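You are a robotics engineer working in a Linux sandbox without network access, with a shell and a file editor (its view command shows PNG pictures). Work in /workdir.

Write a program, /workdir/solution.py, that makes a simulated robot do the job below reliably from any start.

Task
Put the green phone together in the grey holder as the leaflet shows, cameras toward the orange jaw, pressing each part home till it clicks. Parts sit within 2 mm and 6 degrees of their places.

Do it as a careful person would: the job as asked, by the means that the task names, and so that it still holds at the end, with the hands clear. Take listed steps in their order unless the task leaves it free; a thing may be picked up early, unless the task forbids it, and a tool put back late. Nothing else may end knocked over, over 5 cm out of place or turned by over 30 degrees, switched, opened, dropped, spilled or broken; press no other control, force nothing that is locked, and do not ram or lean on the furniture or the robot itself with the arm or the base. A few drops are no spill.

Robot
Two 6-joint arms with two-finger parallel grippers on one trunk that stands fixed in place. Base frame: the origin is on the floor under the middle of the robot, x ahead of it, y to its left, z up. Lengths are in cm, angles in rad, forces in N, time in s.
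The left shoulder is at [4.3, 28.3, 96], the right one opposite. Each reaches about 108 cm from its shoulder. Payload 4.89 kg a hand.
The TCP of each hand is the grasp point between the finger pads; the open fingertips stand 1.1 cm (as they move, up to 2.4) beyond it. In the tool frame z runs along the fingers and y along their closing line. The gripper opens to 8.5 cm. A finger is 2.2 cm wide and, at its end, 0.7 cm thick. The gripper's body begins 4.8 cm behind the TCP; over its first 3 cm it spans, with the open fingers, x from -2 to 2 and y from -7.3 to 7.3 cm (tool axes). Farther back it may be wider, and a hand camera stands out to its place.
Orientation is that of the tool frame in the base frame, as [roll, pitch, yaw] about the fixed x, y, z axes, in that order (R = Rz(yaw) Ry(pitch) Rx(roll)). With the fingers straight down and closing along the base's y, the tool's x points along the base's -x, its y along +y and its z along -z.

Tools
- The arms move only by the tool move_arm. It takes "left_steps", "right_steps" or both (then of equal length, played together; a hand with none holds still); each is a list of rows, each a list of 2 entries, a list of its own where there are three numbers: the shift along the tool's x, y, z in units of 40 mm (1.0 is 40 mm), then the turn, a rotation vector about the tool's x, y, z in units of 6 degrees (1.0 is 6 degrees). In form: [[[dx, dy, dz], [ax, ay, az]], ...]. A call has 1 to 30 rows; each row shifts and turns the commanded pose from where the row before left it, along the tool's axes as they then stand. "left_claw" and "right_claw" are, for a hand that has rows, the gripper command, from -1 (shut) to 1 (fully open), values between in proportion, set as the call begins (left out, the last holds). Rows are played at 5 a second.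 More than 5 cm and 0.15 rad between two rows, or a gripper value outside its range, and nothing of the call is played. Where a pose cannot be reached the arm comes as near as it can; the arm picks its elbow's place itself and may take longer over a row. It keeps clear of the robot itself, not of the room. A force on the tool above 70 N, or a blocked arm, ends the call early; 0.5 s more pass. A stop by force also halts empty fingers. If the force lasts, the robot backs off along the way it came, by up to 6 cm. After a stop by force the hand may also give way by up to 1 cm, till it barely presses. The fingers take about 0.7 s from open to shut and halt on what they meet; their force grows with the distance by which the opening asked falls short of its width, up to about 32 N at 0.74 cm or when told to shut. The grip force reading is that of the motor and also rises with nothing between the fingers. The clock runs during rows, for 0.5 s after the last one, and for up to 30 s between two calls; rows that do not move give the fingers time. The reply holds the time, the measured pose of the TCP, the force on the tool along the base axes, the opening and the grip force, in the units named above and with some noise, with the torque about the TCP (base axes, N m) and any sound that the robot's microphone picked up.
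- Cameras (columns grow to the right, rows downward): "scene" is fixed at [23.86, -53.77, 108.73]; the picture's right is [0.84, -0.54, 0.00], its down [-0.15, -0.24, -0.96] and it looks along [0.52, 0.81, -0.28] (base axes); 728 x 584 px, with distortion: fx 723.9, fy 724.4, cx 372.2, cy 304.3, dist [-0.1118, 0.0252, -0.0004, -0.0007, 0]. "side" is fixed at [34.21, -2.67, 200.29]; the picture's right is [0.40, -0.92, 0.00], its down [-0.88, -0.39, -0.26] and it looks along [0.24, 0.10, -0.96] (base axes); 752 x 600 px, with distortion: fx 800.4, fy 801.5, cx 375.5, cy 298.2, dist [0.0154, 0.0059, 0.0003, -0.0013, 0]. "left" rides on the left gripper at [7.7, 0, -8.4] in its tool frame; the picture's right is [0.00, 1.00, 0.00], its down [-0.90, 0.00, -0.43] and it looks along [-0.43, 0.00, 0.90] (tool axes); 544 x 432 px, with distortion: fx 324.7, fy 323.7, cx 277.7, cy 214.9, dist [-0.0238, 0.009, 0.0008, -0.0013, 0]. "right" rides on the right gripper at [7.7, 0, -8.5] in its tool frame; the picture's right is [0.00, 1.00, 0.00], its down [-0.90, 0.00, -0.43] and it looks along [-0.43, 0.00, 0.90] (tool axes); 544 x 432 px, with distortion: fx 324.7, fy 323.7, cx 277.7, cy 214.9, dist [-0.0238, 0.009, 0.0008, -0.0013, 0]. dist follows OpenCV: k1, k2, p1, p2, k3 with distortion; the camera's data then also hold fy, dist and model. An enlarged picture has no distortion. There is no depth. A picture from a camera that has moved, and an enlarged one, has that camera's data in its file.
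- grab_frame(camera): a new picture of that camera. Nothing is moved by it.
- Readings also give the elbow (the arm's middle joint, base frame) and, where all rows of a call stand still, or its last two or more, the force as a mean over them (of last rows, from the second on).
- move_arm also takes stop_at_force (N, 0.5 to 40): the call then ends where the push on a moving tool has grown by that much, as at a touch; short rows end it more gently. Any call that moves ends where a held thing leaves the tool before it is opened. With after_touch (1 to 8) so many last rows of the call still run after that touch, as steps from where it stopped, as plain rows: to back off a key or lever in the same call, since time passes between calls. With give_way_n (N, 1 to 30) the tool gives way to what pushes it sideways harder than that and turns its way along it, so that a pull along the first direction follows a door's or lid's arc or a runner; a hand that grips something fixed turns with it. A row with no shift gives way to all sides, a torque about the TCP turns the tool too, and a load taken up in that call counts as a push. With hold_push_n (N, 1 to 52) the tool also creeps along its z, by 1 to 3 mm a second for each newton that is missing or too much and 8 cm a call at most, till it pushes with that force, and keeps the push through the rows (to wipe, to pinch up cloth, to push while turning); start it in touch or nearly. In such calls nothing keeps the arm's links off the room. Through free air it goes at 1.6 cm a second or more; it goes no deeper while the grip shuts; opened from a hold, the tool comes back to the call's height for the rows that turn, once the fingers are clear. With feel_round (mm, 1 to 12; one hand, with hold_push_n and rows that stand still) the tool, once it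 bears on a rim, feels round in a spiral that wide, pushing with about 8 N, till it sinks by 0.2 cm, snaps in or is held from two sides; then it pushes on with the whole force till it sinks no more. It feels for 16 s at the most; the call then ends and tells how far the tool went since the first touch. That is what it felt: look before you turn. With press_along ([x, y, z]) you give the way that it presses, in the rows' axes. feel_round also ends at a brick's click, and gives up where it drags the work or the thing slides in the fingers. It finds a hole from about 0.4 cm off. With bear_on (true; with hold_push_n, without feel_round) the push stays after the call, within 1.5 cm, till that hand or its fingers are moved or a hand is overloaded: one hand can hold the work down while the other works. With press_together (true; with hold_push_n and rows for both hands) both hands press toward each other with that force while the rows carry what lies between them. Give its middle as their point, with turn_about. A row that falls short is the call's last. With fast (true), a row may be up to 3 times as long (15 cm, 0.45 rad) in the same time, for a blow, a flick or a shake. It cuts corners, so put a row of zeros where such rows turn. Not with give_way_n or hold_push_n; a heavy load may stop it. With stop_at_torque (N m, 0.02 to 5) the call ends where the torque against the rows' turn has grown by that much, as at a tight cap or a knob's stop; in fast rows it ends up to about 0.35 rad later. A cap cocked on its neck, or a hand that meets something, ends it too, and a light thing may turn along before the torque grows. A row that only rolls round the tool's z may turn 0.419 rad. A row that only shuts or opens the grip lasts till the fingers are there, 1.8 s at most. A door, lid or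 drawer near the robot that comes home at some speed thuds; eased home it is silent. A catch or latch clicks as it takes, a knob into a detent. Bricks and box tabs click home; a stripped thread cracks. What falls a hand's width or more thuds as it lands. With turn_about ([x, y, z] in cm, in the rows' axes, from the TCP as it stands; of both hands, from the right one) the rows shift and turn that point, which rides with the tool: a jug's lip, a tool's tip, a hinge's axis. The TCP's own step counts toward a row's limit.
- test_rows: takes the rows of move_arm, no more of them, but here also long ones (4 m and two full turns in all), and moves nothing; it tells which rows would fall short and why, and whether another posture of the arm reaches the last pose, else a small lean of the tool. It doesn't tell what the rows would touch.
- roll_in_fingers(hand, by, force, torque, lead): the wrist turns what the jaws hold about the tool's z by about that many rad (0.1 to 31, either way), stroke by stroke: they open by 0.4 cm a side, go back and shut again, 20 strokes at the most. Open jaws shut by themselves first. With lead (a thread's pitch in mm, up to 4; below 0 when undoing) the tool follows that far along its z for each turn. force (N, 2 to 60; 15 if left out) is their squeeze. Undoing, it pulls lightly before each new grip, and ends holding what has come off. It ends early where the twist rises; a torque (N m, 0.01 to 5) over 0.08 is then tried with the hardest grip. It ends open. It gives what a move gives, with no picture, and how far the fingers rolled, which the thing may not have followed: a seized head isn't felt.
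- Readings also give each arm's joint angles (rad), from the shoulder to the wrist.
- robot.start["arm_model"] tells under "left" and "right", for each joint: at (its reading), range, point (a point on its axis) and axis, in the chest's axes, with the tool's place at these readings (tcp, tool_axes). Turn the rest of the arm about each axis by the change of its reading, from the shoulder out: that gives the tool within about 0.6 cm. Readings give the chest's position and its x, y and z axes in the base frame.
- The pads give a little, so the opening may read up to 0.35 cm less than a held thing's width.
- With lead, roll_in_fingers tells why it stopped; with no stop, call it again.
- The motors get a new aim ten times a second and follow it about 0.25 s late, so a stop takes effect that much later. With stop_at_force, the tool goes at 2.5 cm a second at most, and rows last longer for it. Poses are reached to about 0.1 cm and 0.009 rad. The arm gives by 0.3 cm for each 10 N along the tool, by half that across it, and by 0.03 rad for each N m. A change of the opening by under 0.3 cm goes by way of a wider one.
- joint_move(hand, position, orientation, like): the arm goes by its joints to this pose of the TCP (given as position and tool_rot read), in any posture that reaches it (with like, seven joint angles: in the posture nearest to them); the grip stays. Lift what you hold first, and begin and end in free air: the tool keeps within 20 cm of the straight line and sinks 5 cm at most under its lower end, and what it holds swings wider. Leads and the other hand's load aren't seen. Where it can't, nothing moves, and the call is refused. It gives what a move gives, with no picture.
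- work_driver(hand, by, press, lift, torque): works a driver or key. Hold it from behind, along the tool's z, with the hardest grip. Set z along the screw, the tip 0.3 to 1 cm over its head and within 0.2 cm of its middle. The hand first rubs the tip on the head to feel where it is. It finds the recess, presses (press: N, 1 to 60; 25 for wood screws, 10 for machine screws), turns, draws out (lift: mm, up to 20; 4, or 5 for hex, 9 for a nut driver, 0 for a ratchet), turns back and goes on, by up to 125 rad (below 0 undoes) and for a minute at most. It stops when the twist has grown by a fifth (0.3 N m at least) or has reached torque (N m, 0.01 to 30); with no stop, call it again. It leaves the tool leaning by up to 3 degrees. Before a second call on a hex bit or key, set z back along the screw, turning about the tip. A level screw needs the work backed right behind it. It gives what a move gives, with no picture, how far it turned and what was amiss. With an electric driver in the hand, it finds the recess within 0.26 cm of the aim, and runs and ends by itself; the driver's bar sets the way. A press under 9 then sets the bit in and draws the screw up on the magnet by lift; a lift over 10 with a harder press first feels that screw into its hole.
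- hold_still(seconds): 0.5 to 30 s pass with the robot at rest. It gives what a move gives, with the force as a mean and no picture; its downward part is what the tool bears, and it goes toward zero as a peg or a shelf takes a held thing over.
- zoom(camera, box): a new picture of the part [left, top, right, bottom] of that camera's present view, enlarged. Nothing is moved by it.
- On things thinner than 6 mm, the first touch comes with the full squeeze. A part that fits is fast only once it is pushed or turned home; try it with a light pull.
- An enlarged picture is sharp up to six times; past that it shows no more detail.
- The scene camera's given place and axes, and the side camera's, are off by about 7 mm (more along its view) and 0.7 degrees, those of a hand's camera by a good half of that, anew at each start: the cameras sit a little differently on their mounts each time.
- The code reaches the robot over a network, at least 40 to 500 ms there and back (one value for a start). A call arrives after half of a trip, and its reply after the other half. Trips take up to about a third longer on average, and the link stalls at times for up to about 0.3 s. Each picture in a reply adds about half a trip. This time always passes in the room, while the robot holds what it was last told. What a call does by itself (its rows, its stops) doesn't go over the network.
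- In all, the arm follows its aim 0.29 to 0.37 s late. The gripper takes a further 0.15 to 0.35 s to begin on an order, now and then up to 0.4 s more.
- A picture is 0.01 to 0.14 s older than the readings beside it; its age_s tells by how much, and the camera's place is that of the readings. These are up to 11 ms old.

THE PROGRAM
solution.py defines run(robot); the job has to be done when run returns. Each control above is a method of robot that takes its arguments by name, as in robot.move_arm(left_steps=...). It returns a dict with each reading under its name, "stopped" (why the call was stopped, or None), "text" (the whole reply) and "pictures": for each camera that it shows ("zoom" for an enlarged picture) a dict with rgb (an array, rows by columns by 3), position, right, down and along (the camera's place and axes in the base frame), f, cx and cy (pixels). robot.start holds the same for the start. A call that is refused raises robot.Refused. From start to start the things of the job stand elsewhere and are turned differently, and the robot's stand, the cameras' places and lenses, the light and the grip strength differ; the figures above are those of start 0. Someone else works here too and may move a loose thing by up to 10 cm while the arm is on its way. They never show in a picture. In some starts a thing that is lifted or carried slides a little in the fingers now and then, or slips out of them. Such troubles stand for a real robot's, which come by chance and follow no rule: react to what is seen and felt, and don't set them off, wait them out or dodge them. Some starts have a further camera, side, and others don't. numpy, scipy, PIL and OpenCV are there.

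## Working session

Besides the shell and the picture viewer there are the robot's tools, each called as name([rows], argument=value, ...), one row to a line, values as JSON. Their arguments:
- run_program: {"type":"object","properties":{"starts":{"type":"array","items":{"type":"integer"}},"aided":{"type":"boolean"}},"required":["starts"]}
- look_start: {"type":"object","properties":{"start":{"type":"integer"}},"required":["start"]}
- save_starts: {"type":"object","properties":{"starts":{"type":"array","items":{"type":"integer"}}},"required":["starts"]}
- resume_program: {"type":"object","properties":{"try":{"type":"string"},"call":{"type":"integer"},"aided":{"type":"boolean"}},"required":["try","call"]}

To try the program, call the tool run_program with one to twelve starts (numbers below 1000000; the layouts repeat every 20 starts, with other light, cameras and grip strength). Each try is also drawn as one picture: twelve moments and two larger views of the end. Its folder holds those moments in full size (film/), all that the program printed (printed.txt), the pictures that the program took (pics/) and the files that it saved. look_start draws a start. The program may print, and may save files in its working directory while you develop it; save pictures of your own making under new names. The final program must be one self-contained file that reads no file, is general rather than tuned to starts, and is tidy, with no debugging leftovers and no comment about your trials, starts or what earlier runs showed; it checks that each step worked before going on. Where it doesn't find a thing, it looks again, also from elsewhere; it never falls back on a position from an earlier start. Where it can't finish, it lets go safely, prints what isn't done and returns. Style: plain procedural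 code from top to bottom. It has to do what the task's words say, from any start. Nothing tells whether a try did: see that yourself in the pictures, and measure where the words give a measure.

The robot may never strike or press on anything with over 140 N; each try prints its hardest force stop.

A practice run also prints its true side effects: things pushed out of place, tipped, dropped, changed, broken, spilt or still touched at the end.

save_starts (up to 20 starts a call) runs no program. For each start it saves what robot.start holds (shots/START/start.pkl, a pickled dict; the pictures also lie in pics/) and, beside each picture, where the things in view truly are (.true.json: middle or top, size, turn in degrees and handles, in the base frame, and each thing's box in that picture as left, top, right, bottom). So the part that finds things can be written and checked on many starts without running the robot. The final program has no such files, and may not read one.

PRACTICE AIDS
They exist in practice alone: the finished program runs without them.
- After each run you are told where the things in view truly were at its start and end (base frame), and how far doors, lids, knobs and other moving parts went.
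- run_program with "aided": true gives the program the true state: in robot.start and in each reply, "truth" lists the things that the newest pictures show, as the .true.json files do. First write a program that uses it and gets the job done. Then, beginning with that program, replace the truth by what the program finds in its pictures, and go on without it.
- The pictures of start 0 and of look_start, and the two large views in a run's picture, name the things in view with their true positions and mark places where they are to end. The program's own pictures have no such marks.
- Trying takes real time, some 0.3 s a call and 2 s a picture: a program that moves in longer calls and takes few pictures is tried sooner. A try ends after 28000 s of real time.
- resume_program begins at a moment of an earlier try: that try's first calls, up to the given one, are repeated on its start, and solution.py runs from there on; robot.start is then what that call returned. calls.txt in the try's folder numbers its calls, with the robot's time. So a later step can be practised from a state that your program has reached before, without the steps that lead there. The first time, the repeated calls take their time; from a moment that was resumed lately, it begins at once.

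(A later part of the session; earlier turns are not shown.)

```bash
cd /workdir; cat vis2.py
```

```text
import numpy as np, cv2, pickle
from scipy.spatial.transform import Rotation
from scipy.optimize import least_squares
np.set_printoptions(suppress=True, linewidth=200, precision=3)

def placed(position=(0, 0, 0), yaw=0.0, pitch=0.0, roll=0.0):
    T = np.eye(4)
    T[:3, :3] = Rotation.from_euler('xyz', [roll, pitch, yaw], degrees=True).as_matrix()
    T[:3, 3] = position
    return T
def nudged(T, d):
    """T shifted by d[:3] and turned by d[3:], both in its own axes."""
    D = np.eye(4); D[:3, :3] = cv2.Rodrigues(np.array(d[3:6], float))[0]; D[:3, 3] = d[:3]
    return T @ D
def apply(T, P): return np.asarray(P, float) @ T[:3, :3].T + T[:3, 3]
def yaw_of(T): return np.degrees(np.arctan2(T[1, 0], T[0, 0]))
inv = np.linalg.inv
def box(u0, u1, v0, v1, z0, z1, colour): return [u0, v0, z0, u1, v1, z1, 0, *colour]
def disc(u, v, r, z, colour): return [u - r, v - r, z - .002, u + r, v + r, z, 1, *colour]

NOMINAL = np.eye(4); NOMINAL[:3, :3] = np.array([[0, 1, 0], [-.9026, 0, -.4305], [-.4305, 0, .9026]]).T; NOMINAL[:3, 3] = [7.7, 0, -8.45]
def make_view(l):
    pic, r, h = l['pic'], l['read'], l['hand']
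    tool = np.eye(4); tool[:3, :3] = Rotation.from_euler('xyz', r[h + '_tool_rot']).as_matrix(); tool[:3, 3] = r[h + '_position']
    given = tool @ NOMINAL
    given[:3, :3] = Rotation.from_matrix(np.c_[pic['right'], pic['down'], pic['along']]).as_matrix()
    return dict(rgb=pic['rgb'], image=cv2.GaussianBlur(pic['rgb'].astype(np.float32), (0, 0), 0.9), given=given, camera=given, tool=tool,
                f=pic['f'], centre=np.array([pic['cx'], pic['cy']]), opening=r[h + '_opening'], hand=h)
def project(view, P, camera=None):
    d = apply(inv(view['camera'] if camera is None else camera), P)
    return view['centre'] + view['f'] * d[..., :2] / d[..., 2:]
def cast(view, pixels, scene):
    """What each pixel shows: distance, colour, and which solid of which thing."""
    rays = np.c_[(pixels - view['centre']) / view['f'], np.ones(len(pixels))]
    depth = np.full(len(pixels), np.inf); colour = np.full((len(pixels), 3), np.nan); owner = np.full((len(pixels), 2), -1)
    for k, (solids, pose) in enumerate(scene):
        T = inv(pose) @ view['camera']
        d = rays @ T[:3, :3].T + 1e-12
        a, b = (solids[:, :3] - T[:3, 3]) / d[:, None], (solids[:, 3:6] - T[:3, 3]) / d[:, None]
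        near = np.minimum(a, b); enter = near.max(2)
        hit = (enter <= np.maximum(a, b).min(2)) & (enter > 0)
        for j in np.flatnonzero(solids[:, 6]):
            off = T[:2, 3] + enter[:, j, None] * d[:, :2] - (solids[j, :2] + solids[j, 3:5]) / 2
            hit[:, j] &= np.hypot(*off.T) < (solids[j, 3] - solids[j, 0]) / 2
        enter[~hit] = np.inf
        first = enter.argmin(1); rows = np.arange(len(first))
        closer = enter[rows, first] < depth
        shade = np.where(near[rows, first].argmax(1) == 2, 1.0, 0.7)
        depth[closer] = enter[rows, first][closer]
        colour[closer] = (solids[first, 7:] * shade[:, None])[closer]
        owner[closer] = np.c_[np.full(len(first), k), first][closer]
    return depth, colour, owner
def outline(solids, spacing):
    """Points along the solids' level edges: solid, place in its box as fractions, direction."""
    found = []
    for j, s in enumerate(solids):
        size = s[3:6] - s[:3]
        if s[6]:
            for a in np.linspace(0, 2 * np.pi, int(np.pi * size[0] / spacing) + 4, endpoint=False):
                found.append([j, .5 + .5 * np.cos(a), .5 + .5 * np.sin(a), 1, -np.sin(a), np.cos(a), 0])
            continue
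        for level in ((1, 0) if size[2] > .05 else (1,)):
            for axis in (0, 1):
                n = int(size[axis] / spacing + .5)
                for t in (np.arange(n) + 1) / (n + 1):
                    for side in (0, 1):
                        found.append([j, *((t, side) if axis == 0 else (side, t)), level, 1 - axis, axis, 0])
    found = np.array(found)
    return found[:, 0].astype(int), found[:, 1:4], found[:, 4:]
def match_edges(view, solids, pose, others, reach, spacing):
    index, frac, along = outline(solids, spacing)
    points = solids[index, :3] + frac * (solids[index, 3:6] - solids[index, :3])
    world = apply(pose, points)
    q = project(view, world)
    t = project(view, apply(pose, points + .01 * along)) - q
    t /= np.linalg.norm(t, axis=1)[:, None]
    n = t[:, ::-1] * [1, -1]
    h, w = view['image'].shape[:2]
    keep = np.flatnonzero(((q > 4) & (q < [w - 5, h - 5])).all(1))
    index, frac, points, world, q, t, n = (a[keep] for a in (index, frac, points, world, q, t, n))
    if not len(q): return None
    depth = apply(inv(view['camera']), world)[:, 2]
    scene = [(solids, pose)] + others
    (da, ca, oa), (db, cb, ob) = cast(view, q + .6 * n, scene), cast(view, q - .6 * n, scene)
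    mine = lambda d, o: (o[:, 0] == 0) & (o[:, 1] == index) & (abs(d - depth) < .06 + 3 * depth / view['f'])
    step = ca - cb
    blind = np.isnan(step[:, 0])
    size = np.linalg.norm(np.nan_to_num(step), axis=1)
    ok = (mine(da, oa) | mine(db, ob)) & (oa != ob).any(1) & (np.minimum(da, db) > depth - .3) & (blind | (size > 35)) & ~(ca[:, 0] < 0) & ~(cb[:, 0] < 0)
    index, frac, points, q, t, n, step, blind, size = (a[ok] for a in (index, frac, points, q, t, n, step, blind, size))
    if not len(q): return None
    s = np.arange(-reach - 1.5, reach + 1.6, .5)
    profile = 0
    for k in (-1.5, 0, 1.5):
        at = (q[:, None] + s[None, :, None] * n[:, None] + k * t[:, None]).astype(np.float32)
        profile = profile + cv2.remap(view['image'], at[..., 0], at[..., 1], cv2.INTER_LINEAR, borderMode=cv2.BORDER_REPLICATE) / 3
    slope = (profile[:, 4:] - profile[:, :-4]) / 2
    way = np.nan_to_num(step) / np.maximum(size, 1)[:, None]
    strength = np.where(blind[:, None], np.linalg.norm(slope, axis=2), (slope * way[:, None]).sum(2))
    peak = (strength[:, 1:-1] >= strength[:, :-2]) & (strength[:, 1:-1] > strength[:, 2:])
    s = s[3:-3]
    best = (np.sqrt(np.maximum(strength[:, 1:-1], 0)) * peak * np.exp(-.5 * (s / reach) ** 2)).argmax(1)
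    rows = np.arange(len(q))
    a, b, c = (strength[rows, best + k] for k in range(3))
    offset = s[best] + .25 * (a - c) / np.minimum(a - 2 * b + c, -1e-6)
    good = peak[rows, best] & (b > 2.0)
    return dict(index=index[good], frac=frac[good], points=points[good], at=(q + offset[:, None] * n)[good], normal=n[good], offset=offset[good], seen=len(q), strength=b[good], q=q, good=good, blind=blind[good])
def draw(view, m, scale=1):
    im = cv2.resize(view['rgb'][:, :, ::-1], None, fx=scale, fy=scale, interpolation=cv2.INTER_CUBIC).copy()
    if m is None: return im
    err = np.full(len(m['q']), 99.); err[m['good']] = abs(m['offset'])
    for q, e in zip(m['q'], err):
        cv2.circle(im, tuple(int(round(16 * ((a + .5) * scale - .5))) for a in q), 16, (0, 255, 0) if e < 1 else (0, 255, 255) if e < 2 else (0, 0, 255), -1, cv2.LINE_AA, 4)
    return im
def ortho(view, pose, z, ur, vr, res):
    U, V = np.meshgrid(np.arange(ur[1], ur[0], -res), np.arange(vr[1], vr[0], -res), indexing='ij')
    q = project(view, apply(pose, np.stack([U, V, np.full_like(U, z)], -1))).astype(np.float32)
    return cv2.remap(view['rgb'], q[..., 0], q[..., 1], cv2.INTER_CUBIC)
def adjust(views, solids, pose, mount, free_mount=True, model_sigma=0, reaches=(12, 6, 3, 2, 2), spacing=.15, others=[], tilt=0.0, free_f=False, verbose=True, fixed=None):
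    """Bundle adjustment: pose, mount, per-view offsets, the model's numbers."""
    S0 = solids.copy(); solids = solids.copy(); nv = len(views); f0 = [v['f'] for v in views]
    nm = solids[:, :6].size if model_sigma else 0
    x = np.zeros(6 + 7 + 3 * nv + nm)
    sig = np.r_[1, 1, 1, tilt + 1e-6, tilt + 1e-6, .2, np.full(3, .5 if free_mount else 1e-6), np.full(3, .01 if free_mount else 1e-7), .03 if free_f else 1e-7, np.full(3 * nv, .013), np.full(nm, model_sigma)]
    if nm and fixed is not None: sig[-nm:][fixed.ravel()] = 1e-5
    def unpack(x):
        S = S0.copy()
        if nm:
            D = x[-nm:].reshape(-1, 6).copy()
            rd = S0[:, 6] > 0; D[rd, 4] = D[rd, 1] + D[rd, 3] - D[rd, 0]
            flat = S0[:, 5] - S0[:, 2] < .051; D[flat, 2] = D[flat, 5]
            S[:, :6] += D
        return nudged(pose, x[:6]), [nudged(v['given'], mount[:6] + x[6:12] + np.r_[x[13 + 3 * i:16 + 3 * i], 0, 0, 0]) for i, v in enumerate(views)], S
    for it, reach in enumerate(reaches):
        T, cams, S = unpack(x)
        for v, c, f in zip(views, cams, f0): v['camera'] = c; v['f'] = f * (1 + x[12])
        ms = [match_edges(v, S, T, others, reach, spacing) for v in views]
        def res(y):
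            T, cams, S = unpack(y * sig); out = []
            for v, c, m, f in zip(views, cams, ms, f0):
                if m is None: continue
                P = S[m['index'], :3] + m['frac'] * (S[m['index'], 3:6] - S[m['index'], :3]); v['f'] = f * (1 + y[12] * sig[12])
                out.append(((project(v, apply(T, P), c) - m['at']) * m['normal']).sum(1))
            return np.concatenate(out)
        y = x / sig; k = max(.6, reach / 4)
        r = res(y); J = np.array([(res(y + 1e-3 * e) - r) / 1e-3 for e in np.eye(len(y))]).T
        act = np.ones(len(y), bool)
        if nm and it < 2: act[-nm:] = False
        d = np.zeros(len(y))
        for _ in range(12):
            w = 1 / (1 + ((r + J @ d) / k) ** 2) / (2 * k) ** 2
            A = J[:, act]
            d[act] = -np.linalg.solve(A.T @ (A * w[:, None]) + np.eye(act.sum()), A.T @ (w * r) + y[act])
        x = (y + d) * sig; r = res(y + d)
        if verbose: print(reach, len(r), sum(m['seen'] for m in ms if m), 'med', np.median(abs(r)).round(2), 'pose', unpack(x)[0][:3, 3], round(yaw_of(unpack(x)[0]), 2), 'mount', (mount[:6] + x[6:12]).round(4), 'f', x[12].round(4))
    T, cams, S = unpack(x)
    for v, c, f in zip(views, cams, f0): v['camera'] = c; v['f'] = f * (1 + x[12])
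    ms = [match_edges(v, S, T, others, 3, spacing) for v in views]
    if verbose: print('view offsets rms', x[13:13 + 3 * nv].reshape(-1, 3).std(0))
    return T, mount[:6] + x[6:12], S, ms

def fingers(view):
    w = view['opening'] / 2; t = tip(view['opening']); S = []
    for s in (1, -1):
        y = lambda a, b: sorted((s * a, s * b))
        S += [box(-1.15, 1.15, *y(w - .03, w + .75), t - 3.8, t + .03, (-1, -1, -1)), box(-.9, .9, *y(w + .5, w + 1.5), t - 6, t - .4, (-1, -1, -1)), box(-2, 2, *y(w + .1, w + 4), t - 9, t - 3.6, (-1, -1, -1))]
    return np.array(S), view['tool']
def measure(hand, name, guess, size, tag, tilt=.02, others=[], reaches=(14, 7, 3, 2, 2)):
    snap(hand, apply(guess, [0, 0, .3]), size, tag); v = make_view(LOG[-1])
    T, m, _, ms = adjust([v], MODEL[name], guess, MOUNT[hand['side']], free_mount=False, tilt=tilt, verbose=False, reaches=reaches, others=[fingers(v)] + others, spacing=size / 70)
    LOG[-1]['fit'] = T; LOG[-1]['name'] = name
    cv2.imwrite('fit%02d.png' % len(LOG), draw(v, ms[0]))
    print(tag, name, T[:3, 3], Rotation.from_matrix(T[:3, :3]).as_euler('xyz', degrees=True).round(2), 'tool', (inv(hand['pose'] @ DOWN) @ T)[:3, 3], 'n', (abs(ms[0]['offset']) < 1).sum(), ms[0]['seen'])
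    return T
```

```bash
cd /workdir; cat m_lit.py; cat exp12.py; cat exp5.py
```

```text
MODEL = {'main board': np.array([[-1.307, -1.721, -0.0, 1.307, 1.721, 0.126, 0.0, 42.0, 92.0, 52.0], [-0.503, -0.297, 0.15, 1.152, 1.565, 0.263, 0.0, 185.0, 185.0, 178.0], [0.092, -1.518, 0.15, 1.116, -0.505, 0.261, 0.0, 48.0, 48.0, 48.0], [-0.707, -1.319, 0.15, -0.153, -0.601, 0.251, 0.0, 48.0, 48.0, 48.0], [-1.19, 0.723, 0.15, -0.918, 1.517, 0.26, 0.0, 205.0, 160.0, 45.0], [-1.191, -1.1, 0.15, -0.918, -0.303, 0.261, 0.0, 205.0, 160.0, 45.0]]),
'main camera': np.array([[-0.769, -0.764, 0.0, 0.769, 0.764, 0.484, 0.0, 185.0, 185.0, 178.0], [-0.609, -0.53, 0.533, 0.612, 0.69, 0.535, 1.0, 48.0, 48.0, 48.0], [-0.667, -0.765, 0.516, 0.67, -0.588, 0.526, 0.0, 200.0, 115.0, 35.0]]),
'earpiece': np.array([[-0.424, -0.898, 0.0, 0.424, 0.898, 0.387, 0.0, 48.0, 48.0, 48.0], [-0.31, -0.403, 0.419, 0.307, 0.784, 0.429, 0.0, 115.0, 115.0, 108.0], [0.071, -0.823, 0.42, 0.288, -0.507, 0.43, 0.0, 205.0, 160.0, 45.0], [-0.29, -0.825, 0.42, -0.074, -0.508, 0.43, 0.0, 205.0, 160.0, 45.0]]),
'wide camera': np.array([[-0.629, -0.764, 0.0, 0.629, 0.764, 0.413, 0.0, 48.0, 48.0, 48.0], [-0.47, -0.39, 0.48, 0.467, 0.548, 0.482, 1.0, 65.0, 105.0, 180.0], [-0.254, -0.175, 0.49, 0.253, 0.332, 0.492, 1.0, 25.0, 25.0, 25.0], [-0.535, -0.764, 0.452, 0.531, -0.593, 0.462, 0.0, 200.0, 115.0, 35.0]]),
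'usb board': np.array([[-0.549, -1.477, -0.0, 0.549, 1.477, 0.149, 0.0, 35.0, 65.0, 115.0], [0.176, 0.483, 0.12, 0.448, 1.377, 0.312, 0.0, 205.0, 160.0, 45.0], [-0.453, 0.783, 0.12, -0.028, 1.38, 0.307, 0.0, 48.0, 48.0, 48.0], [-0.494, -1.42, 0.12, 0.185, -0.563, 0.268, 0.0, 185.0, 185.0, 178.0]]),
'vibration motor': np.array([[-0.484, -0.975, 0.0, 0.484, 0.975, 0.363, 0.0, 185.0, 185.0, 178.0], [-0.412, -0.939, 0.386, 0.403, -0.481, 0.396, 0.0, 200.0, 115.0, 35.0], [-0.318, -0.158, 0.393, -0.203, -0.043, 0.395, 1.0, 48.0, 48.0, 48.0], [-0.318, 0.642, 0.392, -0.203, 0.757, 0.394, 1.0, 48.0, 48.0, 48.0], [0.203, -0.158, 0.393, 0.318, -0.043, 0.395, 1.0, 48.0, 48.0, 48.0], [0.203, 0.642, 0.392, 0.318, 0.757, 0.394, 1.0, 48.0, 48.0, 48.0]]),
'loudspeaker': np.array([[-1.121, -1.001, 0.0, 1.121, 1.001, 0.445, 0.0, 48.0, 48.0, 48.0], [-0.958, -0.808, 0.484, 0.328, 0.808, 0.494, 0.0, 175.0, 170.0, 135.0], [0.583, 0.354, 0.494, 0.93, 0.648, 0.504, 0.0, 205.0, 160.0, 45.0], [0.583, -0.096, 0.497, 0.929, 0.199, 0.507, 0.0, 205.0, 160.0, 45.0], [-0.856, -0.668, 0.496, 0.232, -0.6, 0.506, 0.0, 48.0, 48.0, 48.0], [-0.856, -0.488, 0.497, 0.232, -0.42, 0.507, 0.0, 48.0, 48.0, 48.0], [-0.856, -0.308, 0.496, 0.232, -0.24, 0.506, 0.0, 48.0, 48.0, 48.0], [-0.856, -0.127, 0.496, 0.231, -0.06, 0.506, 0.0, 48.0, 48.0, 48.0], [-0.856, 0.052, 0.495, 0.231, 0.12, 0.505, 0.0, 48.0, 48.0, 48.0], [-0.856, 0.232, 0.496, 0.231, 0.3, 0.506, 0.0, 48.0, 48.0, 48.0], [-0.856, 0.412, 0.496, 0.232, 0.48, 0.506, 0.0, 48.0, 48.0, 48.0], [-0.856, 0.593, 0.496, 0.231, 0.66, 0.506, 0.0, 48.0, 48.0, 48.0]]),
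'board cover': np.array([[-1.304, -1.717, -0.0, 1.304, 1.717, 0.192, 0.0, 185.0, 185.0, 178.0], [-1.164, 0.825, 0.204, 1.156, 1.573, 0.214, 0.0, 38.0, 38.0, 40.0]]),
'port cover': np.array([[-0.538, -1.471, -0.0, 0.538, 1.471, 0.207, 0.0, 185.0, 185.0, 178.0], [-0.418, 0.587, 0.218, 0.389, 1.334, 0.228, 0.0, 38.0, 38.0, 40.0]]),
'slim battery': np.array([[-2.99, -2.25, 0.0, 2.99, 2.25, 0.399, 0.0, 225.0, 175.0, 35.0], [-2.649, -1.899, 0.418, 2.129, 1.899, 0.428, 0.0, 225.0, 215.0, 200.0], [2.351, -2.152, 0.416, 2.914, 2.153, 0.426, 0.0, 48.0, 48.0, 48.0], [2.411, -0.7, 0.427, 2.841, -0.3, 0.437, 0.0, 215.0, 145.0, 40.0], [2.41, -1.301, 0.43, 2.842, -0.899, 0.44, 0.0, 215.0, 145.0, 40.0], [2.412, -1.9, 0.43, 2.843, -1.499, 0.44, 0.0, 215.0, 145.0, 40.0]]),
'green back shell': np.array([[-6.479, -2.902, 0.0, 6.479, 2.902, 0.741, 0.0, 55.0, 120.0, 70.0], [2.88, 0.948, 0.798, 6.191, 2.65, 0.808, 0.0, 30.0, 28.0, 26.0]]),
'frame': np.array([[-6.5, -2.9, -0.0, 6.5, 2.9, 0.3, 0.0, 48.0, 46.0, 44.0], [-6.228, -2.634, 0.3, 6.231, 2.624, 0.301, 0.0, 160.0, 150.0, 135.0], [-3.304, 0.795, 0.3, 1.902, 1.599, 0.305, 0.0, 225.0, 215.0, 200.0], [-3.305, -1.606, 0.3, 1.902, -0.802, 0.305, 0.0, 225.0, 215.0, 200.0], [6.232, -2.63, 0.3, 6.348, 2.63, 0.427, 0.0, 48.0, 46.0, 44.0], [-6.34, -2.63, 0.3, -6.229, 2.63, 0.478, 0.0, 48.0, 46.0, 44.0], [1.0, 2.625, 0.3, 6.23, 2.74, 0.49, 0.0, 48.0, 46.0, 44.0], [1.0, -2.74, 0.3, 6.23, -2.633, 0.49, 0.0, 48.0, 46.0, 44.0], [-6.23, 2.619, 0.3, -2.4, 2.74, 0.47, 0.0, 48.0, 46.0, 44.0], [-6.23, -2.74, 0.3, -2.4, -2.632, 0.484, 0.0, 48.0, 46.0, 44.0], [2.332, -2.63, 0.3, 2.47, 2.63, 0.439, 0.0, 48.0, 46.0, 44.0], [-3.873, -2.63, 0.3, -3.731, 2.63, 0.419, 0.0, 48.0, 46.0, 44.0], [2.46, 0.878, 0.3, 6.23, 1.016, 0.436, 0.0, 48.0, 46.0, 44.0], [4.486, 1.0,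 0.3, 4.622, 2.63, 0.439, 0.0, 48.0, 46.0, 44.0], [5.166, -2.63, 0.3, 5.303, 0.88, 0.439, 0.0, 48.0, 46.0, 44.0], [-5.055, -0.41, 0.3, -4.91, 2.63, 0.414, 0.0, 48.0, 46.0, 44.0], [-6.23, -0.541, 0.3, -3.86, -0.404, 0.431, 0.0, 48.0, 46.0, 44.0], [1.001, 2.294, 0.3, 2.34, 2.502, 0.428, 0.0, 48.0, 46.0, 44.0], [1.001, -2.493, 0.3, 2.34, -2.296, 0.397, 0.0, 48.0, 46.0, 44.0], [-3.74, 2.294, 0.3, -2.392, 2.497, 0.433, 0.0, 48.0, 46.0, 44.0], [-3.74, -2.492, 0.3, -2.392, -2.296, 0.398, 0.0, 48.0, 46.0, 44.0], [2.46, 1.0, 0.3, 3.153, 2.63, 0.425, 0.0, 48.0, 46.0, 44.0], [5.3, -2.63, 0.3, 6.23, -1.003, 0.42, 0.0, 48.0, 46.0, 44.0], [-4.92, -0.41, 0.3, -3.86, 0.596, 0.425, 0.0, 48.0, 46.0, 44.0]]),
'holder': np.array([[-9.3, -4.2, 0.0, 9.3, 4.2, 0.6, 0.0, 100.0, 98.0, 95.0], [-6.5, -1.93, 0.6, 6.5, 1.93, 2.0, 0.0, 52.0, 50.0, 47.0], [6.53, -3.49, 0.6, 7.41, 3.49, 2.15, 0.0, 225.0, 100.0, 30.0], [6.68, -3.49, 2.15, 7.41, 3.49, 2.3, 0.0, 225.0, 100.0, 30.0], [5.3, 2.93, 0.6, 6.53, 3.49, 2.15, 0.0, 225.0, 100.0, 30.0], [5.3, 3.08, 2.15, 6.53, 3.49, 2.3, 0.0, 225.0, 100.0, 30.0], [5.3, -3.49, 0.6, 6.53, -2.93, 2.15, 0.0, 225.0, 100.0, 30.0], [5.3, -3.49, 2.15, 6.53, -3.08, 2.3, 0.0, 225.0, 100.0, 30.0], [-7.41, -3.49, 0.6, -6.53, 3.49, 2.15, 0.0, 225.0, 215.0, 200.0], [-7.41, -3.49, 2.15, -6.68, 3.49, 2.3, 0.0, 225.0, 215.0, 200.0], [-6.53, 2.93, 0.6, -5.3, 3.49, 2.15, 0.0, 225.0, 215.0, 200.0], [-6.53, 3.08, 2.15, -5.3, 3.49, 2.3, 0.0, 225.0, 215.0, 200.0], [-6.53, -3.49, 0.6, -5.3, -2.93, 2.15, 0.0, 225.0, 215.0, 200.0], [-6.53, -3.49, 2.15, -5.3, -3.08, 2.3, 0.0, 225.0, 215.0, 200.0]])}
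MOUNT = dict(left=np.array([0.0242, -0.18643, -0.05736, -0.00479, 0.00302, -0.00067]), right=np.array([-0.22361, -0.29902, 0.13201, 0.00366, -0.00182, 0.00494]))
# name: where it lies, pocket (u, v, z), tip height over its foot, grip shift along u, top, press shift
JOB = {'main board': ((62.936, -13.817), (3.818, -.878, 0), -.1, 0, .3, 0),
       'earpiece': ((68.334, -23.842), (5.767, -.063, 0), .08, 0, .45, 0),
       'main camera': ((73.946, -13.468), (5.427, 1.82, 0), .13, 0, .55, 0),
       'wide camera': ((68.548, -18.455), (3.82, 1.82, 0), .08, -.35, .5, -.45),
       'usb board': ((73.538, -24.046), (-5.642, 1.11, 0), -.12, 0, .3, 0),
       'vibration motor': ((73.741, -18.671), (-4.39, 1.61, 0), .05, 0, .4, 0),
       'loudspeaker': ((68.772, -13.256), (-5.05, -1.587, 0), .13, 0, .5, 0),
       'slim battery': ((75.446, 20.455), (-.7, 0, 0), .08, 0, .45, 0),
       'board cover': ((62.622, -21.832), (3.818, -.878, .3), -.15, 0, .2, 0),
       'port cover': ((57.564, -18.031), (-5.642, 1.11, .3), -.15, 0, .2, 0),
       'green back shell': ((62.484, 20.413), (0, 0, 0), .2, 0, .8, 0)}
def touch(hand, depth, force=3, tag='touch'):
    return move(hand, lifted(hand['aim'], -depth), stride=.15, stop_at_force=force, tag=tag)
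def run(robot):
    L, R = make_hand(robot, 'left'), make_hand(robot, 'right')
    F = placed([69.988, -.013, 76.0], .04); H = R
    for name, (at, pocket, h, shift, top, pshift) in JOB.items():
        print('=====', name)
        big = at[1] > 0
        if big and H is R: move(R, lifted(R['aim'], 8)); move(R, placed([55, -35, 92]) @ DOWN); H = L; move(L, placed([62, 20, 88]) @ DOWN)
        if not big and H is L: move(L, lifted(L['aim'], 8)); move(L, placed([55, 35, 92]) @ DOWN); H = R; move(R, placed([62, -15, 88]) @ DOWN)
        foot = 74.6 if 'shell' in name else 75.2
        B = placed([*at, foot], 0 if big else -2.2); w = 2 * MODEL[name][0, 4]; size = max(4.5, w + 2.2, 2.6 * MODEL[name][0, 3])
        move(H, lifted(B, 4.5) @ DOWN, w + 1, still=2)
        B = measure(H, name, lifted(B, .04), size, 'before', tilt=0); dz = B[2, 3] - foot; B[2, 3] = foot
        G = placed([shift, 0, tip(w) + h]) @ DOWN
        move(H, B @ G, still=1); settle(H, B @ G, tol=.06, tries=4, tag='settled')
        for d in (.2, -.12, -.6): grip(H, w + d)
        G = inv(B) @ H['pose']
        move(H, lifted(H['aim'], 2.5), still=2, tag='up')
        T = lifted(measure(H, name, lifted(H['pose'] @ inv(G), dz), size, 'held'), -dz); G = inv(T) @ H['pose']
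        P = F @ placed([pocket[0], pocket[1], .35 + pocket[2]])
        move(H, lifted(P @ G, 1.8)); move(H, lifted(P @ G, .6), still=1); settle(H, lifted(P @ G, .6), tol=.04, tag='above')
        touch(H, .9); print('   part over its place', (inv(P) @ H['pose'] @ inv(G))[:3, 3])
        if big:
            for f in (6, 10): r = touch(H, .8, f, 'press held')
            print('   part over its place', (inv(P) @ H['pose'] @ inv(G))[:3, 3])
        grip(H, w + .35, 'open'); move(H, lifted(H['aim'], 2), still=2)
        T = measure(H, name, lifted(P, dz), size, 'left', tilt=.1); print('   off', (inv(lifted(P, dz)) @ T)[:3, 3])
        G = placed([pshift, 0, tip(0) + top]) @ DOWN
        move(H, lifted(P @ G, 1.5), 0, still=2); move(H, lifted(P @ G, .4))
        for f in (3, 6, 10, 15):
            r = touch(H, 1.2, f, 'press %d' % f); print('   over', round(H['pose'][2, 3] - (P @ G)[2, 3], 2))
            if 'heard' in r['text']: break
        move(H, lifted(P @ G, 2)); grip(H, w + 1, still=1)
        T = measure(H, name, lifted(P, dz), size, 'pressed', tilt=.1); print('   off', (inv(lifted(P, dz)) @ T)[:3, 3]); truth(name)
    dump()
def run(robot):
    L, R = make_hand(robot, 'left'), make_hand(robot, 'right')
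    move(R, placed([50, -40, 100]) @ DOWN)
    F = placed([68.08, 12.03, 75.2], .28); H = placed([70.0, -.015, 76.0], .08)
    G = placed([0, 0, tip(5.8) - .15]) @ DOWN
    move(L, lifted(F @ G, 3), 7, still=1); move(L, F @ G, still=1, tag='down'); settle(L, F @ G, tag='settled')
    grip(L, 0, 'shut'); grip(L, 0, 'shut', still=2)
    snap(L, F[:3, 3], 15, 'held on post')
    move(L, lifted(F @ G, 3), still=2, tag='up'); snap(L, apply(L['pose'], [0, 0, 2]), 15, 'held'); truth('bare phone frame')
    move(L, lifted(H @ G, 2.2), still=1); move(L, lifted(H @ G, .5), still=1); settle(L, lifted(H @ G, .5), tag='above')
    snap(L, apply(L['pose'], [0, 0, 2]), 18, 'above holder'); scene_snap(robot, H[:3, 3], 16, 'above')
    for i in range(14):
        move(L, lifted(L['aim'], -.1), still=2, tag='step')
        if L['force'][2] > 25: break
    snap(L, apply(L['pose'], [0, 0, 2]), 18, 'in holder'); truth('bare phone frame')
    for i in range(14):
        move(L, lifted(L['aim'], .1), still=2, tag='back')
        if L['force'][2] < -3 or L['pose'][2, 3] > (H @ G)[2, 3] + .15: break
    print(L['reply']['text'])
    move(L, lifted(L['aim'], -.2), stride=.1, stop_at_force=4, tag='again')
    grip(L, 7, 'open'); move(L, lifted(H @ G, 6), still=2); snap(L, H[:3, 3], 18, 'done'); truth('bare phone frame')
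    move(L, placed([55, 30, 95]) @ DOWN); move(L, placed([45, 42, 100]) @ DOWN)
    move(R, placed([60, -14, 85]) @ DOWN, still=2)
    dump()
```

View /workdir/start0/pics/000_scene.png

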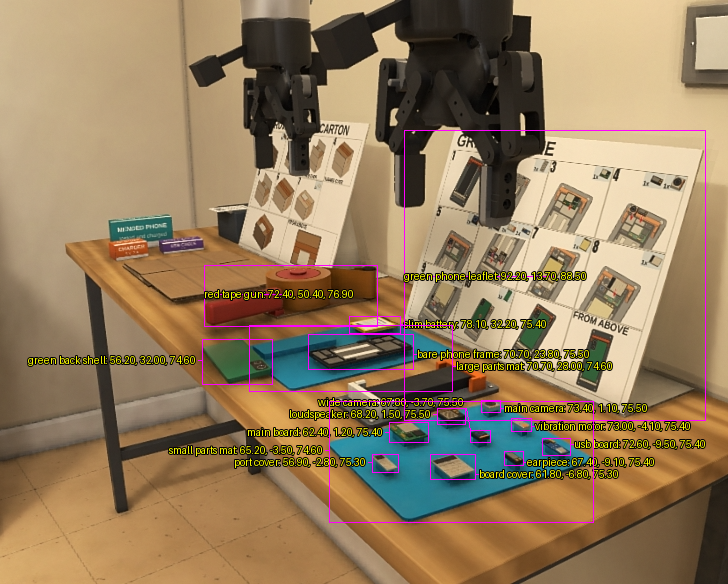

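View /workdir/start0/pics/000_right.png

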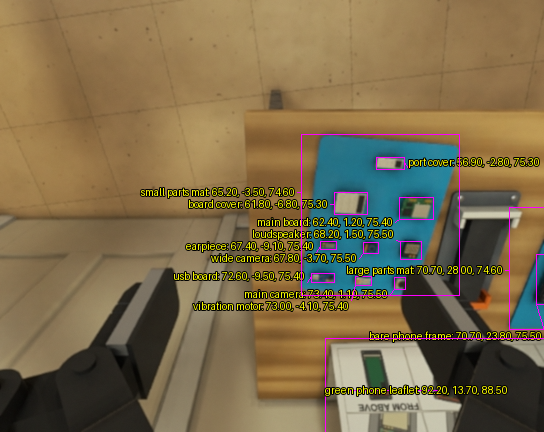

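```bash
cd /workdir; ls runs/016_start1 runs/016_start1/pics | head -100; cat runs/016_start1/printed.txt | cut -c1-260 | head -150
```

```text
runs/016_start1:
calls.txt
film
film.png
fit01.png
fit02.png
fit03.png
fit04.png
fit05.png
fit06.png
fit07.png
fit08.png
fit09.png
fit10.png
fit11.png
fit12.png
fit13.png
fit14.png
fit15.png
fit16.png
fit17.png
fit18.png
fit19.png
fit20.png
fit21.png
fit22.png
fit23.png
fit24.png
fit25.png
fit26.png
fit27.png
fit28.png
fit29.png
fit30.png
fit31.png
fit32.png
fit33.png
fit34.png
fit35.png
fit36.png
fit37.png
fit38.png
fit39.png
fit40.png
fit41.png
fit42.png
fit43.png
fit44.png
log.pkl
pics
printed.txt
solution.py

runs/016_start1/pics:
067_zoom.json
067_zoom.png
077_zoom.json
077_zoom.png
091_zoom.json
091_zoom.png
098_zoom.json
098_zoom.png
101_zoom.json
101_zoom.png
109_zoom.json
109_zoom.png
121_zoom.json
121_zoom.png
128_zoom.json
128_zoom.png
130_zoom.json
130_zoom.png
139_zoom.json
139_zoom.png
153_zoom.json
153_zoom.png
160_zoom.json
160_zoom.png
162_zoom.json
162_zoom.png
173_zoom.json
173_zoom.png
187_zoom.json
187_zoom.png
193_zoom.json
193_zoom.png
196_zoom.json
196_zoom.png
203_zoom.json
203_zoom.png
211_zoom.json
211_zoom.png
218_zoom.json
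218_zoom.png
220_zoom.json
220_zoom.png
229_zoom.json
229_zoom.png
237_zoom.json
237_zoom.png
===== main board
before main board [ 62.927 -13.831  75.28 ] [ 0.    0.   -2.21] tool [ 0.101  0.169 -4.16 ] n 267 374
settled (2) r t 67.2 at [ 62.96 -13.86  77.38] err [ 0.03 -0.03 -0.03] F [-0.4 -0.9  0.2] M [-0.04, 0.0, 0.01] w 4.46 0.0 
up r t 72.6 at [ 62.93 -14.04  79.88] err [-0.13 -0.32 -0.26] F [-0.47  0.13  0.31] M [-0.01, 0.0, 0.0] w 3.45 22.9 
held main board [ 62.932 -14.066  77.66 ] [-0.4   2.31 -2.24] tool [ 0.003 -0.022 -2.22 ] n 182 311
above (5) r t 81.1 at [73.7  -0.91 79.26] err [-0.01 -0.03  0.01] F [ 0.6 -0.2  0.5] M [-0.01, 0.0, -0.02] w 3.45 23.3 
touch r t 82.7 at [73.73 -0.83 78.95] err [-0.17 -0.18  0.44] F [ 0.3 -0.3  0.2] M [-0.02, -0.01, 0.0] w 3.45 23.1 stopped in row 5 (right hand):
   part over its place [0.018 0.052 0.303]
open r t 84.0 at [73.73 -0.83 78.95] err [0. 0. 0.] F [-0.08 -0.19  0.27] M [0.01, 0.03, 0.0] w 3.77 0.1 
left main board [73.767 -0.905 76.595] [-0.48 -4.54 -0.54] tool [-0.127 -0.064 -4.343] n 257 374
   off [-0.04  -0.017  0.166]
press 3 r t 89.5 at [73.83 -0.91 79.06] err [ 0.02 -0.02  0.81] F [0.2 0.3 1. ] M [-0.01, -0.02, 0.0] w 0.0 34.1 heard: snap | stopped in row 6 (right hand):
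   over 0.01
pressed main board [73.839 -0.905 76.472] [ 0.32  2.58 -0.69] tool [ 0.099 -0.029 -4.608] n 240 374
   off [ 0.032 -0.017  0.042]
   truth {'name': 'main board', 'centre': [73.8, -0.9, 76.5], 'size': [3.4, 2.6, 0.3], 'yaw': -91.0, 'tilt': 0, 'foot_top_z': [76.4, 76.7]}
===== earpiece
before earpiece [ 68.326 -23.84   75.211] [ 0.   0.  -2.2] tool [-0.089 -0.04  -4.449] n 142 142
settled (1) r t 96.8 at [ 68.29 -23.86  77.67] err [-0.04 -0.02 -0.03] F [ 0.4 -0.2 -0.4] M [0.04, 0.01, 0.02] w 2.8 0.0 
up r t 102.1 at [ 68.27 -23.84  80.3 ] err [ 0.04  0.05 -0.02] F [-0.12  0.04  0.49] M [-0.02, 0.0, -0.01] w 1.8 23.3 
held earpiece [ 68.336 -23.846  77.884] [ 0.45  0.56 -2.57] tool [ 0.052 -0.002 -2.417] n 115 115
above (4) r t 109.1 at [75.63 -0.07 79.44] err [-0.04 -0.02  0.06] F [0.8 0.2 0.3] M [-0.01, -0.02, 0.0] w 1.8 23.8 
touch r t 110.7 at [75.62 -0.07 79.09] err [-0.04  0.04  0.59] F [0.8 0.4 0.1] M [-0.02, -0.03, -0.01] w 1.8 23.3 stopped in row 5 (right hand):
   part over its place [-0.045 -0.02   0.314]
open r t 112.4 at [75.6  -0.14 79.1 ] err [-0.02 -0.07  0.01] F [0.15 0.22 0.34] M [-0.01, -0.02, -0.03] w 2.11 0.0 
left earpiece [75.657 -0.108 76.576] [-0.88  3.92 -0.78] tool [-0.003  0.19  -4.443] n 89 142
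   off [-0.098 -0.036  0.215]
press 3 r t 117.7 at [75.74 -0.11 79.31] err [-0.02 -0.04  0.91] F [-0.7  0.   0.6] M [0.0, 0.01, 0.0] w 0.01 33.4 heard: snap | stopped in row 5 (right hand):
   over 0.11
pressed earpiece [75.686 -0.093 76.535] [-0.31  2.24 -0.86] tool [-0.016 -0.027 -4.546] n 120 142
   off [-0.069 -0.021  0.174]
   truth {'name': 'earpiece', 'centre': [75.8, -0.1, 76.6], 'size': [1.8, 0.9, 0.5], 'yaw': -91.0, 'tilt': 0, 'foot_top_z': [76.4, 76.8]}
===== main camera
before main camera [ 73.933 -13.45   75.316] [ 0.   -0.   -2.21] tool [-0.006 -0.074 -4.204] n 143 182
settled (2) r t 125.5 at [ 73.91 -13.45  77.78] err [-0.02  0.    0.02] F [0.3 0.  0.5] M [-0.03, 0.02, -0.01] w 2.51 0.1 
up r t 131.3 at [ 73.86 -13.32  80.15] err [-0.05  0.16 -0.21] F [-0.19 -0.11  0.2 ] M [-0.01, -0.04, 0.01] w 1.49 23.2 
held main camera [ 73.927 -13.338  77.609] [ 0.34 -1.05 -1.7 ] tool [ 0.073 -0.012 -2.541] n 120 132
above (5) r t 139.4 at [75.47  1.77 79.64] err [ 0.08 -0.07  0.03] F [-0.1  0.8  0.1] M [-0.02, -0.01, -0.01] w 1.49 23.4 
touch r t 141.2 at [75.47  1.74 79.21] err [ 0.08 -0.08  0.42] F [-0.6 -0.8  1.7] M [0.01, -0.01, -0.01] w 1.49 23.1 stopped in row 6 (right hand):
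   part over its place [ 0.087 -0.111  0.202]
open r t 142.5 at [75.38  1.82 79.24] err [-0.09  0.08  0.03] F [-0.01  0.03  0.04] M [-0.02, -0.01, 0.01] w 1.82 0.0 
left main camera [75.416  1.769 76.604] [ 0.05 -0.37  0.23] tool [ 0.211 -0.101 -4.725] n 151 182
   off [ 0.002 -0.042  0.138]
press 3 r t 147.9 at [75.27  1.82 79.31] err [-0.14  0.01  0.81] F [-0.2  1.   1.1] M [0.01, 0.02, -0.03] w 0.0 34.0 heard: snap | stopped in row 6 (right hand):
   over 0.01
pressed main camera [75.405  1.784 76.476] [ 0.16 -0.34  0.26] tool [ 0.034 -0.068 -4.884] n 177 182
   off [-0.009 -0.026  0.01 ]
   truth {'name': 'main camera', 'centre': [75.4, 1.8, 76.6], 'size': [1.5, 1.5, 0.6], 'yaw': -90.0, 'tilt': 0, 'foot_top_z': [76.4, 76.9]}
===== wide camera
before wide camera [ 68.561 -18.432  75.213] [ 0.    0.   -2.16] tool [-0.009  0.07  -4.297] n 184 184
settled (3) r t 157.7 at [ 68.25 -18.41  77.82] err [0.04 0.01 0.11] F [ 0.2  0.4 -0.1] M [0.0, -0.02, -0.04] w 2.47 0.0 
up r t 163.7 at [ 68.23 -18.4   80.24] err [ 0.08 -0.   -0.1 ] F [-0.22  0.11  0.31] M [-0.01, 0.0, 0.03] w 1.52 23.7 
held wide camera [ 68.552 -18.405  77.658] [ 1.21 -0.01 -2.22] tool [ 0.312  0.009 -2.584] n 145 145
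above (5) r t 172.2 at [73.6   1.81 79.55] err [ 0.11 -0.05  0.01] F [ 0.2  0.7 -1.1] M [0.02, -0.01, 0.0] w 1.52 23.7 
touch r t 173.8 at [73.62  1.84 79.27] err [0.13 0.03 0.56] F [-0.7  0.4  0.3] M [0.01, -0.02, -0.03] w 1.52 22.7 stopped in row 5 (right hand):
   part over its place [ 0.143 -0.018  0.326]
open r t 175.1 at [73.62  1.85 79.27] err [0.   0.01 0.  ] F [-0.06 -0.04  0.18] M [0.02, 0.0, 0.01] w 1.87 0.0 
left wide camera [73.706  1.845 76.671] [0.04 1.07 0.14] tool [ 0.102 -0.041 -4.662] n 168 184
   off [-0.101  0.035  0.308]
press 3 r t 180.5 at [73.29  1.85 79.26] err [-0.07  0.04  0.81] F [0.2 0.1 1.1] M [-0.01, -0.04, -0.01] w 0.0 33.7 heard: snap | stopped in row 6 (right hand):
   over 0.01
pressed wide camera [73.627  1.815 76.646] [-0.21  1.39  0.02] tool [ 0.342 -0.109 -4.565] n 127 185
   off [-0.18   0.006  0.283]
   truth {'name': 'wide camera', 'centre': [73.8, 1.8, 76.6], 'size': [1.5, 1.3, 0.5], 'yaw': -90.0, 'tilt': 0, 'foot_top_z': [76.4, 76.9]}
===== usb board
before usb board [ 73.568 -24.041  75.25 ] [ 0.   -0.   -2.34] tool [-0.105 -0.278 -4.49 ] n 145 159
settled (1) r t 188.0 at [ 73.6  -24.06  77.42] err [ 0.03 -0.02 -0.02] F [ 0.4 -0.9 -0.1] M [-0.01, -0.02, -0.01] w 4.0 0.1 
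up r t 193.4 at [ 73.51 -24.04  79.86] err [-0.01  0.15 -0.09] F [-0.52 -0.06  0.38] M [-0.03, 0.02, -0.03] w 2.96 24.0 
held usb board [ 73.484 -24.056  77.673] [-0.62 -0.21 -1.49] tool [-0.032 -0.018 -2.187] n 109 125
above (1) r t 197.7 at [64.37  1.1  79.14] err [-0.01  0.01 -0.05] F [-0.1  0.  -0.3] M [0.0, 0.01, -0.02] w 2.96 23.4 
touch r t 199.1 at [64.38  1.1  78.98] err [-0.01  0.03  0.8 ] F [-0.2 -0.8  0.9] M [0.03, 0.0, 0.02] w 2.96 23.9 stopped in row 4 (right hand):
   part over its place [0.003 0.018 0.393]
open r t 200.3 at [64.38  1.1  78.98] err [0. 0. 0.] F [ 0.04 -0.03  0.07] M [-0.01, -0.01, 0.0] w 3.29 0.0 
left usb board [64.333  1.039 76.519] [-0.99 -1.81  0.37] tool [-0.017 -0.106 -4.38 ] n 129 164
   off [-0.013 -0.054  0.12 ]
press 3 r t 205.7 at [64.34  1.03 79.05] err [-0.01 -0.06  0.8 ] F [0.1 0.6 0.1] M [0.0, -0.02, 0.03] w 0.02 33.7 heard: snap | stopped in row 5 (right hand):
   over -0.0
pressed usb board [64.541  1.102 76.136] [0.1  5.23 1.47] tool [ 0.231 -0.016 -4.844] n 99 161
   off [ 0.196  0.009 -0.264]
   truth {'name': 'usb board', 'centre': [64.4, 1.1, 76.5], 'size': [3.0, 1.1, 0.3], 'yaw': -89.0, 'tilt': 0, 'foot_top_z': [76.4, 76.7]}
===== vibration motor
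before vibration motor [ 73.741 -18.67   75.27 ] [ 0.    0.   -2.23] tool [-0.062  0.043 -4.42 ] n 159 159
settled (2) r t 213.8 at [ 73.75 -18.63  77.61] err [ 0.01  0.04 -0.06] F [-0.7  1.2  0.3] M [0.01, -0.01, 0.03] w 3.01 0.1 
up r t 219.2 at [ 73.73 -18.67  80.13] err [0.13 0.02 0.04] F [-0.2  -0.07  0.25] M [0.03, 0.0, 0.01] w 1.97 23.4 
held vibration motor [ 73.76  -18.697  77.752] [-0.07  0.57 -1.91] tool [ 0.031 -0.018 -2.378] n 113 115
above (2) r t 224.1 at [65.52  1.58 79.37] err [-0.02 -0.04 -0.03] F [-0.7 -1.4  0.2] M [-0.01, 0.01, 0.02] w 1.97 23.6 
touch r t 225.9 at [65.54  1.58 79.09] err [ 0.09 -0.03  0.51] F [-0.9 -0.3 -1.2] M [0.01, -0.01, -0.01] w 1.97 23.4 stopped in row 6 (right hand):
   part over its place [ 0.001 -0.04   0.293]
open r t 227.4 at [65.54  1.58 79.1 ] err [0.   0.   0.01] F [-0.06  0.04  0.24] M [-0.03, 0.01, -0.01] w 2.31 0.1 
left vibration motor [65.593  1.561 76.603] [-0.04  2.57  0.49] tool [-0.006 -0.092 -4.417] n 146 159
   off [-0.004 -0.033  0.183]
press 3 r t 232.7 at [65.58  1.68 79.21] err [-0.02  0.09  0.86] F [ 0.3 -0.5  1.3] M [-0.02, -0.01, 0.01] w 0.02 34.0 heard: snap | stopped in row 5 (right hand):
   over 0.06
pressed vibration motor [65.552  1.593 76.466] [-0.02  0.89  0.38] tool [ 0.063  0.004 -4.635] n 152 159
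   off [-0.045 -0.001  0.046]
   truth {'name': 'vibration motor', 'centre': [65.6, 1.6, 76.6], 'size': [2.0, 1.0, 0.4], 'yaw': -90.0, 'tilt': 0, 'foot_top_z': [76.4, 76.8]}
===== loudspeaker
before loudspeaker [ 68.762 -13.255  75.258] [-0.   -0.   -2.21] tool [ 0.124  0.207 -4.492] n 507 507
settled (1) r t 239.7 at [ 68.77 -13.26  77.74] err [ 0.01 -0.   -0.  ] F [ 0.2  0.  -0.3] M [-0.02, -0.04, -0.01] w 3.01 0.0 
up r t 245.0 at [ 68.78 -13.25  80.25] err [-0.09 -0.13  0.01] F [-0.37  0.03  0.3 ] M [0.0, -0.02, 0.0] w 1.98 22.9 
held loudspeaker [ 68.734 -13.265  77.755] [ 0.13 -0.11 -2.  ] tool [-0.045 -0.013 -2.495] n 437 437
above (3) r t 250.6 at [64.95 -1.6  79.54] err [-0.04 -0.02  0.04] F [-0.2  0.   0.4] M [-0.02, -0.02, -0.04] w 1.98 23.0 
touch r t 252.4 at [64.95 -1.57 79.07] err [ 0.05 -0.04  0.42] F [ 0.9 -0.2  2.3] M [0.03, -0.02, 0.03] w 1.98 23.3 stopped in row 7 (right hand):
   part over its place [-0.034  0.012  0.167]
open r t 253.9 at [64.86 -1.55 79.08] err [-0.09  0.02  0.01] F [0.86 0.01 0.68] M [0.03, 0.0, -0.04] w 2.31 0.1 
left loudspeaker [64.952 -1.581 76.541] [-0.08 -2.77 -0.08] tool [ 0.072  0.085 -4.468] n 414 540
   off [0.012 0.023 0.134]
press 3 r t 259.3 at [64.95 -1.62 79.28] err [ 0.01 -0.02  0.83] F [ 0.2 -0.7  1.2] M [-0.02, 0.02, -0.05] w 0.01 33.6 heard: snap | stopped in row 6 (right hand):
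   over 0.03
pressed loudspeaker [64.968 -1.616 76.392] [ 0.16 -0.23  0.01] tool [-0.002 -0.029 -4.858] n 475 507
   off [ 0.029 -0.013 -0.016]
   truth {'name': 'loudspeaker', 'centre': [64.9, -1.6, 76.6], 'size': [2.0, 2.3, 0.5], 'yaw': -90.0, 'tilt': 0, 'foot_top_z': [76.4, 76.9]}
===== slim battery
before slim battery [75.446 20.471 75.26 ] [-0.   -0.    0.29] tool [ 0.006  0.254 -4.3  ] n 480 480
settled (1) l t 272.2 at [75.48 20.42 77.49] err [ 0.03 -0.05  0.03] F [-0.5  0.1  1. ] M [0.02, 0.0, -0.03] w 5.48 0.0 
up l t 277.4 at [75.5  20.52 79.97] err [-0.04 -0.07 -0.06] F [-0.28 -0.16 -0.06] M [0.01, 0.02, 0.02] w 4.54 22.9 
held slim battery [75.489 20.535 77.71 ] [-0.09  0.01  0.61] tool [-0.011  0.012 -2.26 ] n 428 432
above (1) l t 281.5 at [69.28 -0.06 79.25] err [-0.02 -0.03 -0.02] F [-0.5 -0.1 -0.9] M [-0.01, 0.01, 0.03] w 4.54 22.8 
touch l t 283.1 at [69.34 -0.01 78.79] err [-0.07 -0.06  0.51] F [-0.2  0.6  1. ] M [-0.03, -0.03, 0.01] w 4.54 23.4 stopped in row 5 (left hand): 
   part over its place [0.041 0.019 0.119]
press held l t 284.4 at [69.3  -0.01 78.66] err [-0.04  0.    0.67] F [-1.4  0.8  0.9] M [0.04, -0.03, -0.01] w 4.54 22.8 heard: snap | stopped in row 3 (left hand): 
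press held l t 285.9 at [69.3  -0.01 78.65] err [0.   0.   0.79] F [-1.  -1.1  1.3] M [0.01, -0.02, 0.02] w 4.54 23.6 stopped in row 5 (left hand): 
   part over its place [ 0.001  0.019 -0.021]
open l t 287.2 at [69.42 -0.02 78.66] err [ 0.12 -0.01  0.01] F [-0.53  0.08  0.11] M [0.0, -0.01, 0.02] w 4.81 0.0 
left slim battery [69.275 -0.011 76.408] [ 0.06 -0.04  0.07] tool [-0.085  0.122 -4.172] n 480 480
   off [-0.013  0.002 -0.003]
press 3 l t 293.2 at [69.41 -0.   79.21] err [0.12 0.01 0.81] F [0.1 0.  0.4] M [0.0, 0.0, 0.0] w 0.01 35.0 stopped in row 5 (left hand): 
   over 0.01
press 6 l t 294.6 at [69.4  -0.   79.21] err [-0.01  0.    1.2 ] F [ 0.5 -0.2  0.3] M [0.01, -0.02, -0.02] w 0.01 34.6 stopped in row 4 (left hand): 
   over 0.01
press 10 l t 296.3 at [69.4   0.01 79.21] err [0.   0.01 1.2 ] F [ 0.4 -1.1  0.5] M [-0.01, -0.02, 0.0] w 0.01 35.3 stopped in row 6 (left hand): 
   over 0.01
press 15 l t 298.2 at [69.41  0.03 79.21] err [0.01 0.02 1.2 ] F [ 0.4 -0.3  2.4] M [-0.01, 0.02, 0.05] w 0.01 34.3 stopped in row 7 (left hand): 
   over 0.01
pressed slim battery [69.301 -0.018 76.418] [ 0.01 -0.07  0.07] tool [ 0.021  0.084 -4.742] n 480 480
   off [ 0.013 -0.005  0.008]
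   truth {'name': 'slim battery', 'centre': [69.3, 0.0, 76.6], 'size': [4.5, 6.0, 0.5], 'yaw': -90.0, 'tilt': 0, 'foot_top_z': [76.4, 76.8]}
===== board cover
before board cover [ 62.626 -21.831  75.247] [ 0.    0.   -2.23] tool [ 0.02  -0.036 -4.083] n 226 226
settled (2) r t 311.6 at [ 62.64 -21.86  77.34] err [ 0.01 -0.03 -0.03] F [ 0.1 -0.5  0.1] M [0.04, -0.01, 0.03] w 4.43 0.0 
up r t 317.8 at [ 62.63 -21.86  79.77] err [ 0.07  0.08 -0.42] F [-0.23 -0.22  0.14] M [0.02, -0.02, 0.0] w 3.41 23.0 
held board cover [ 62.611 -21.875  77.643] [-0.19 -0.25 -2.08] tool [-0.012 -0.008 -2.127] n 162 162
above (5) r t 325.6 at [73.83 -0.89 79.46] err [-0.   -0.01  0.04] F [ 0.5 -0.4  0.6] M [-0.01, 0.0, -0.01] w 3.41 23.5 
touch r t 327.1 at [73.84 -0.9  79.26] err [0.11 0.04 0.25] F [ 0.  -0.2 -0.2] M [0.01, 0.02, 0.01] w 3.41 23.5 stopped in row 5 (right hand):
   part over its place [ 0.011 -0.027  0.436]
open r t 328.8 at [73.84 -0.9  79.26] err [0. 0. 0.] F [ 0.06 -0.25  0.14] M [0.02, -0.03, -0.01] w 3.77 0.0 
left board cover [73.78  -0.929 76.866] [0.09 0.07 0.24] tool [-0.047 -0.003 -4.405] n 226 226
   off [-0.027 -0.041  0.169]
press 3 r t 334.4 at [73.79 -0.87 79.28] err [-0.02  0.02  0.83] F [-0.2 -0.2  0.5] M [0.0, -0.02, 0.02] w 0.01 34.0 heard: snap | stopped in row 6 (right hand):
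   over 0.03
```

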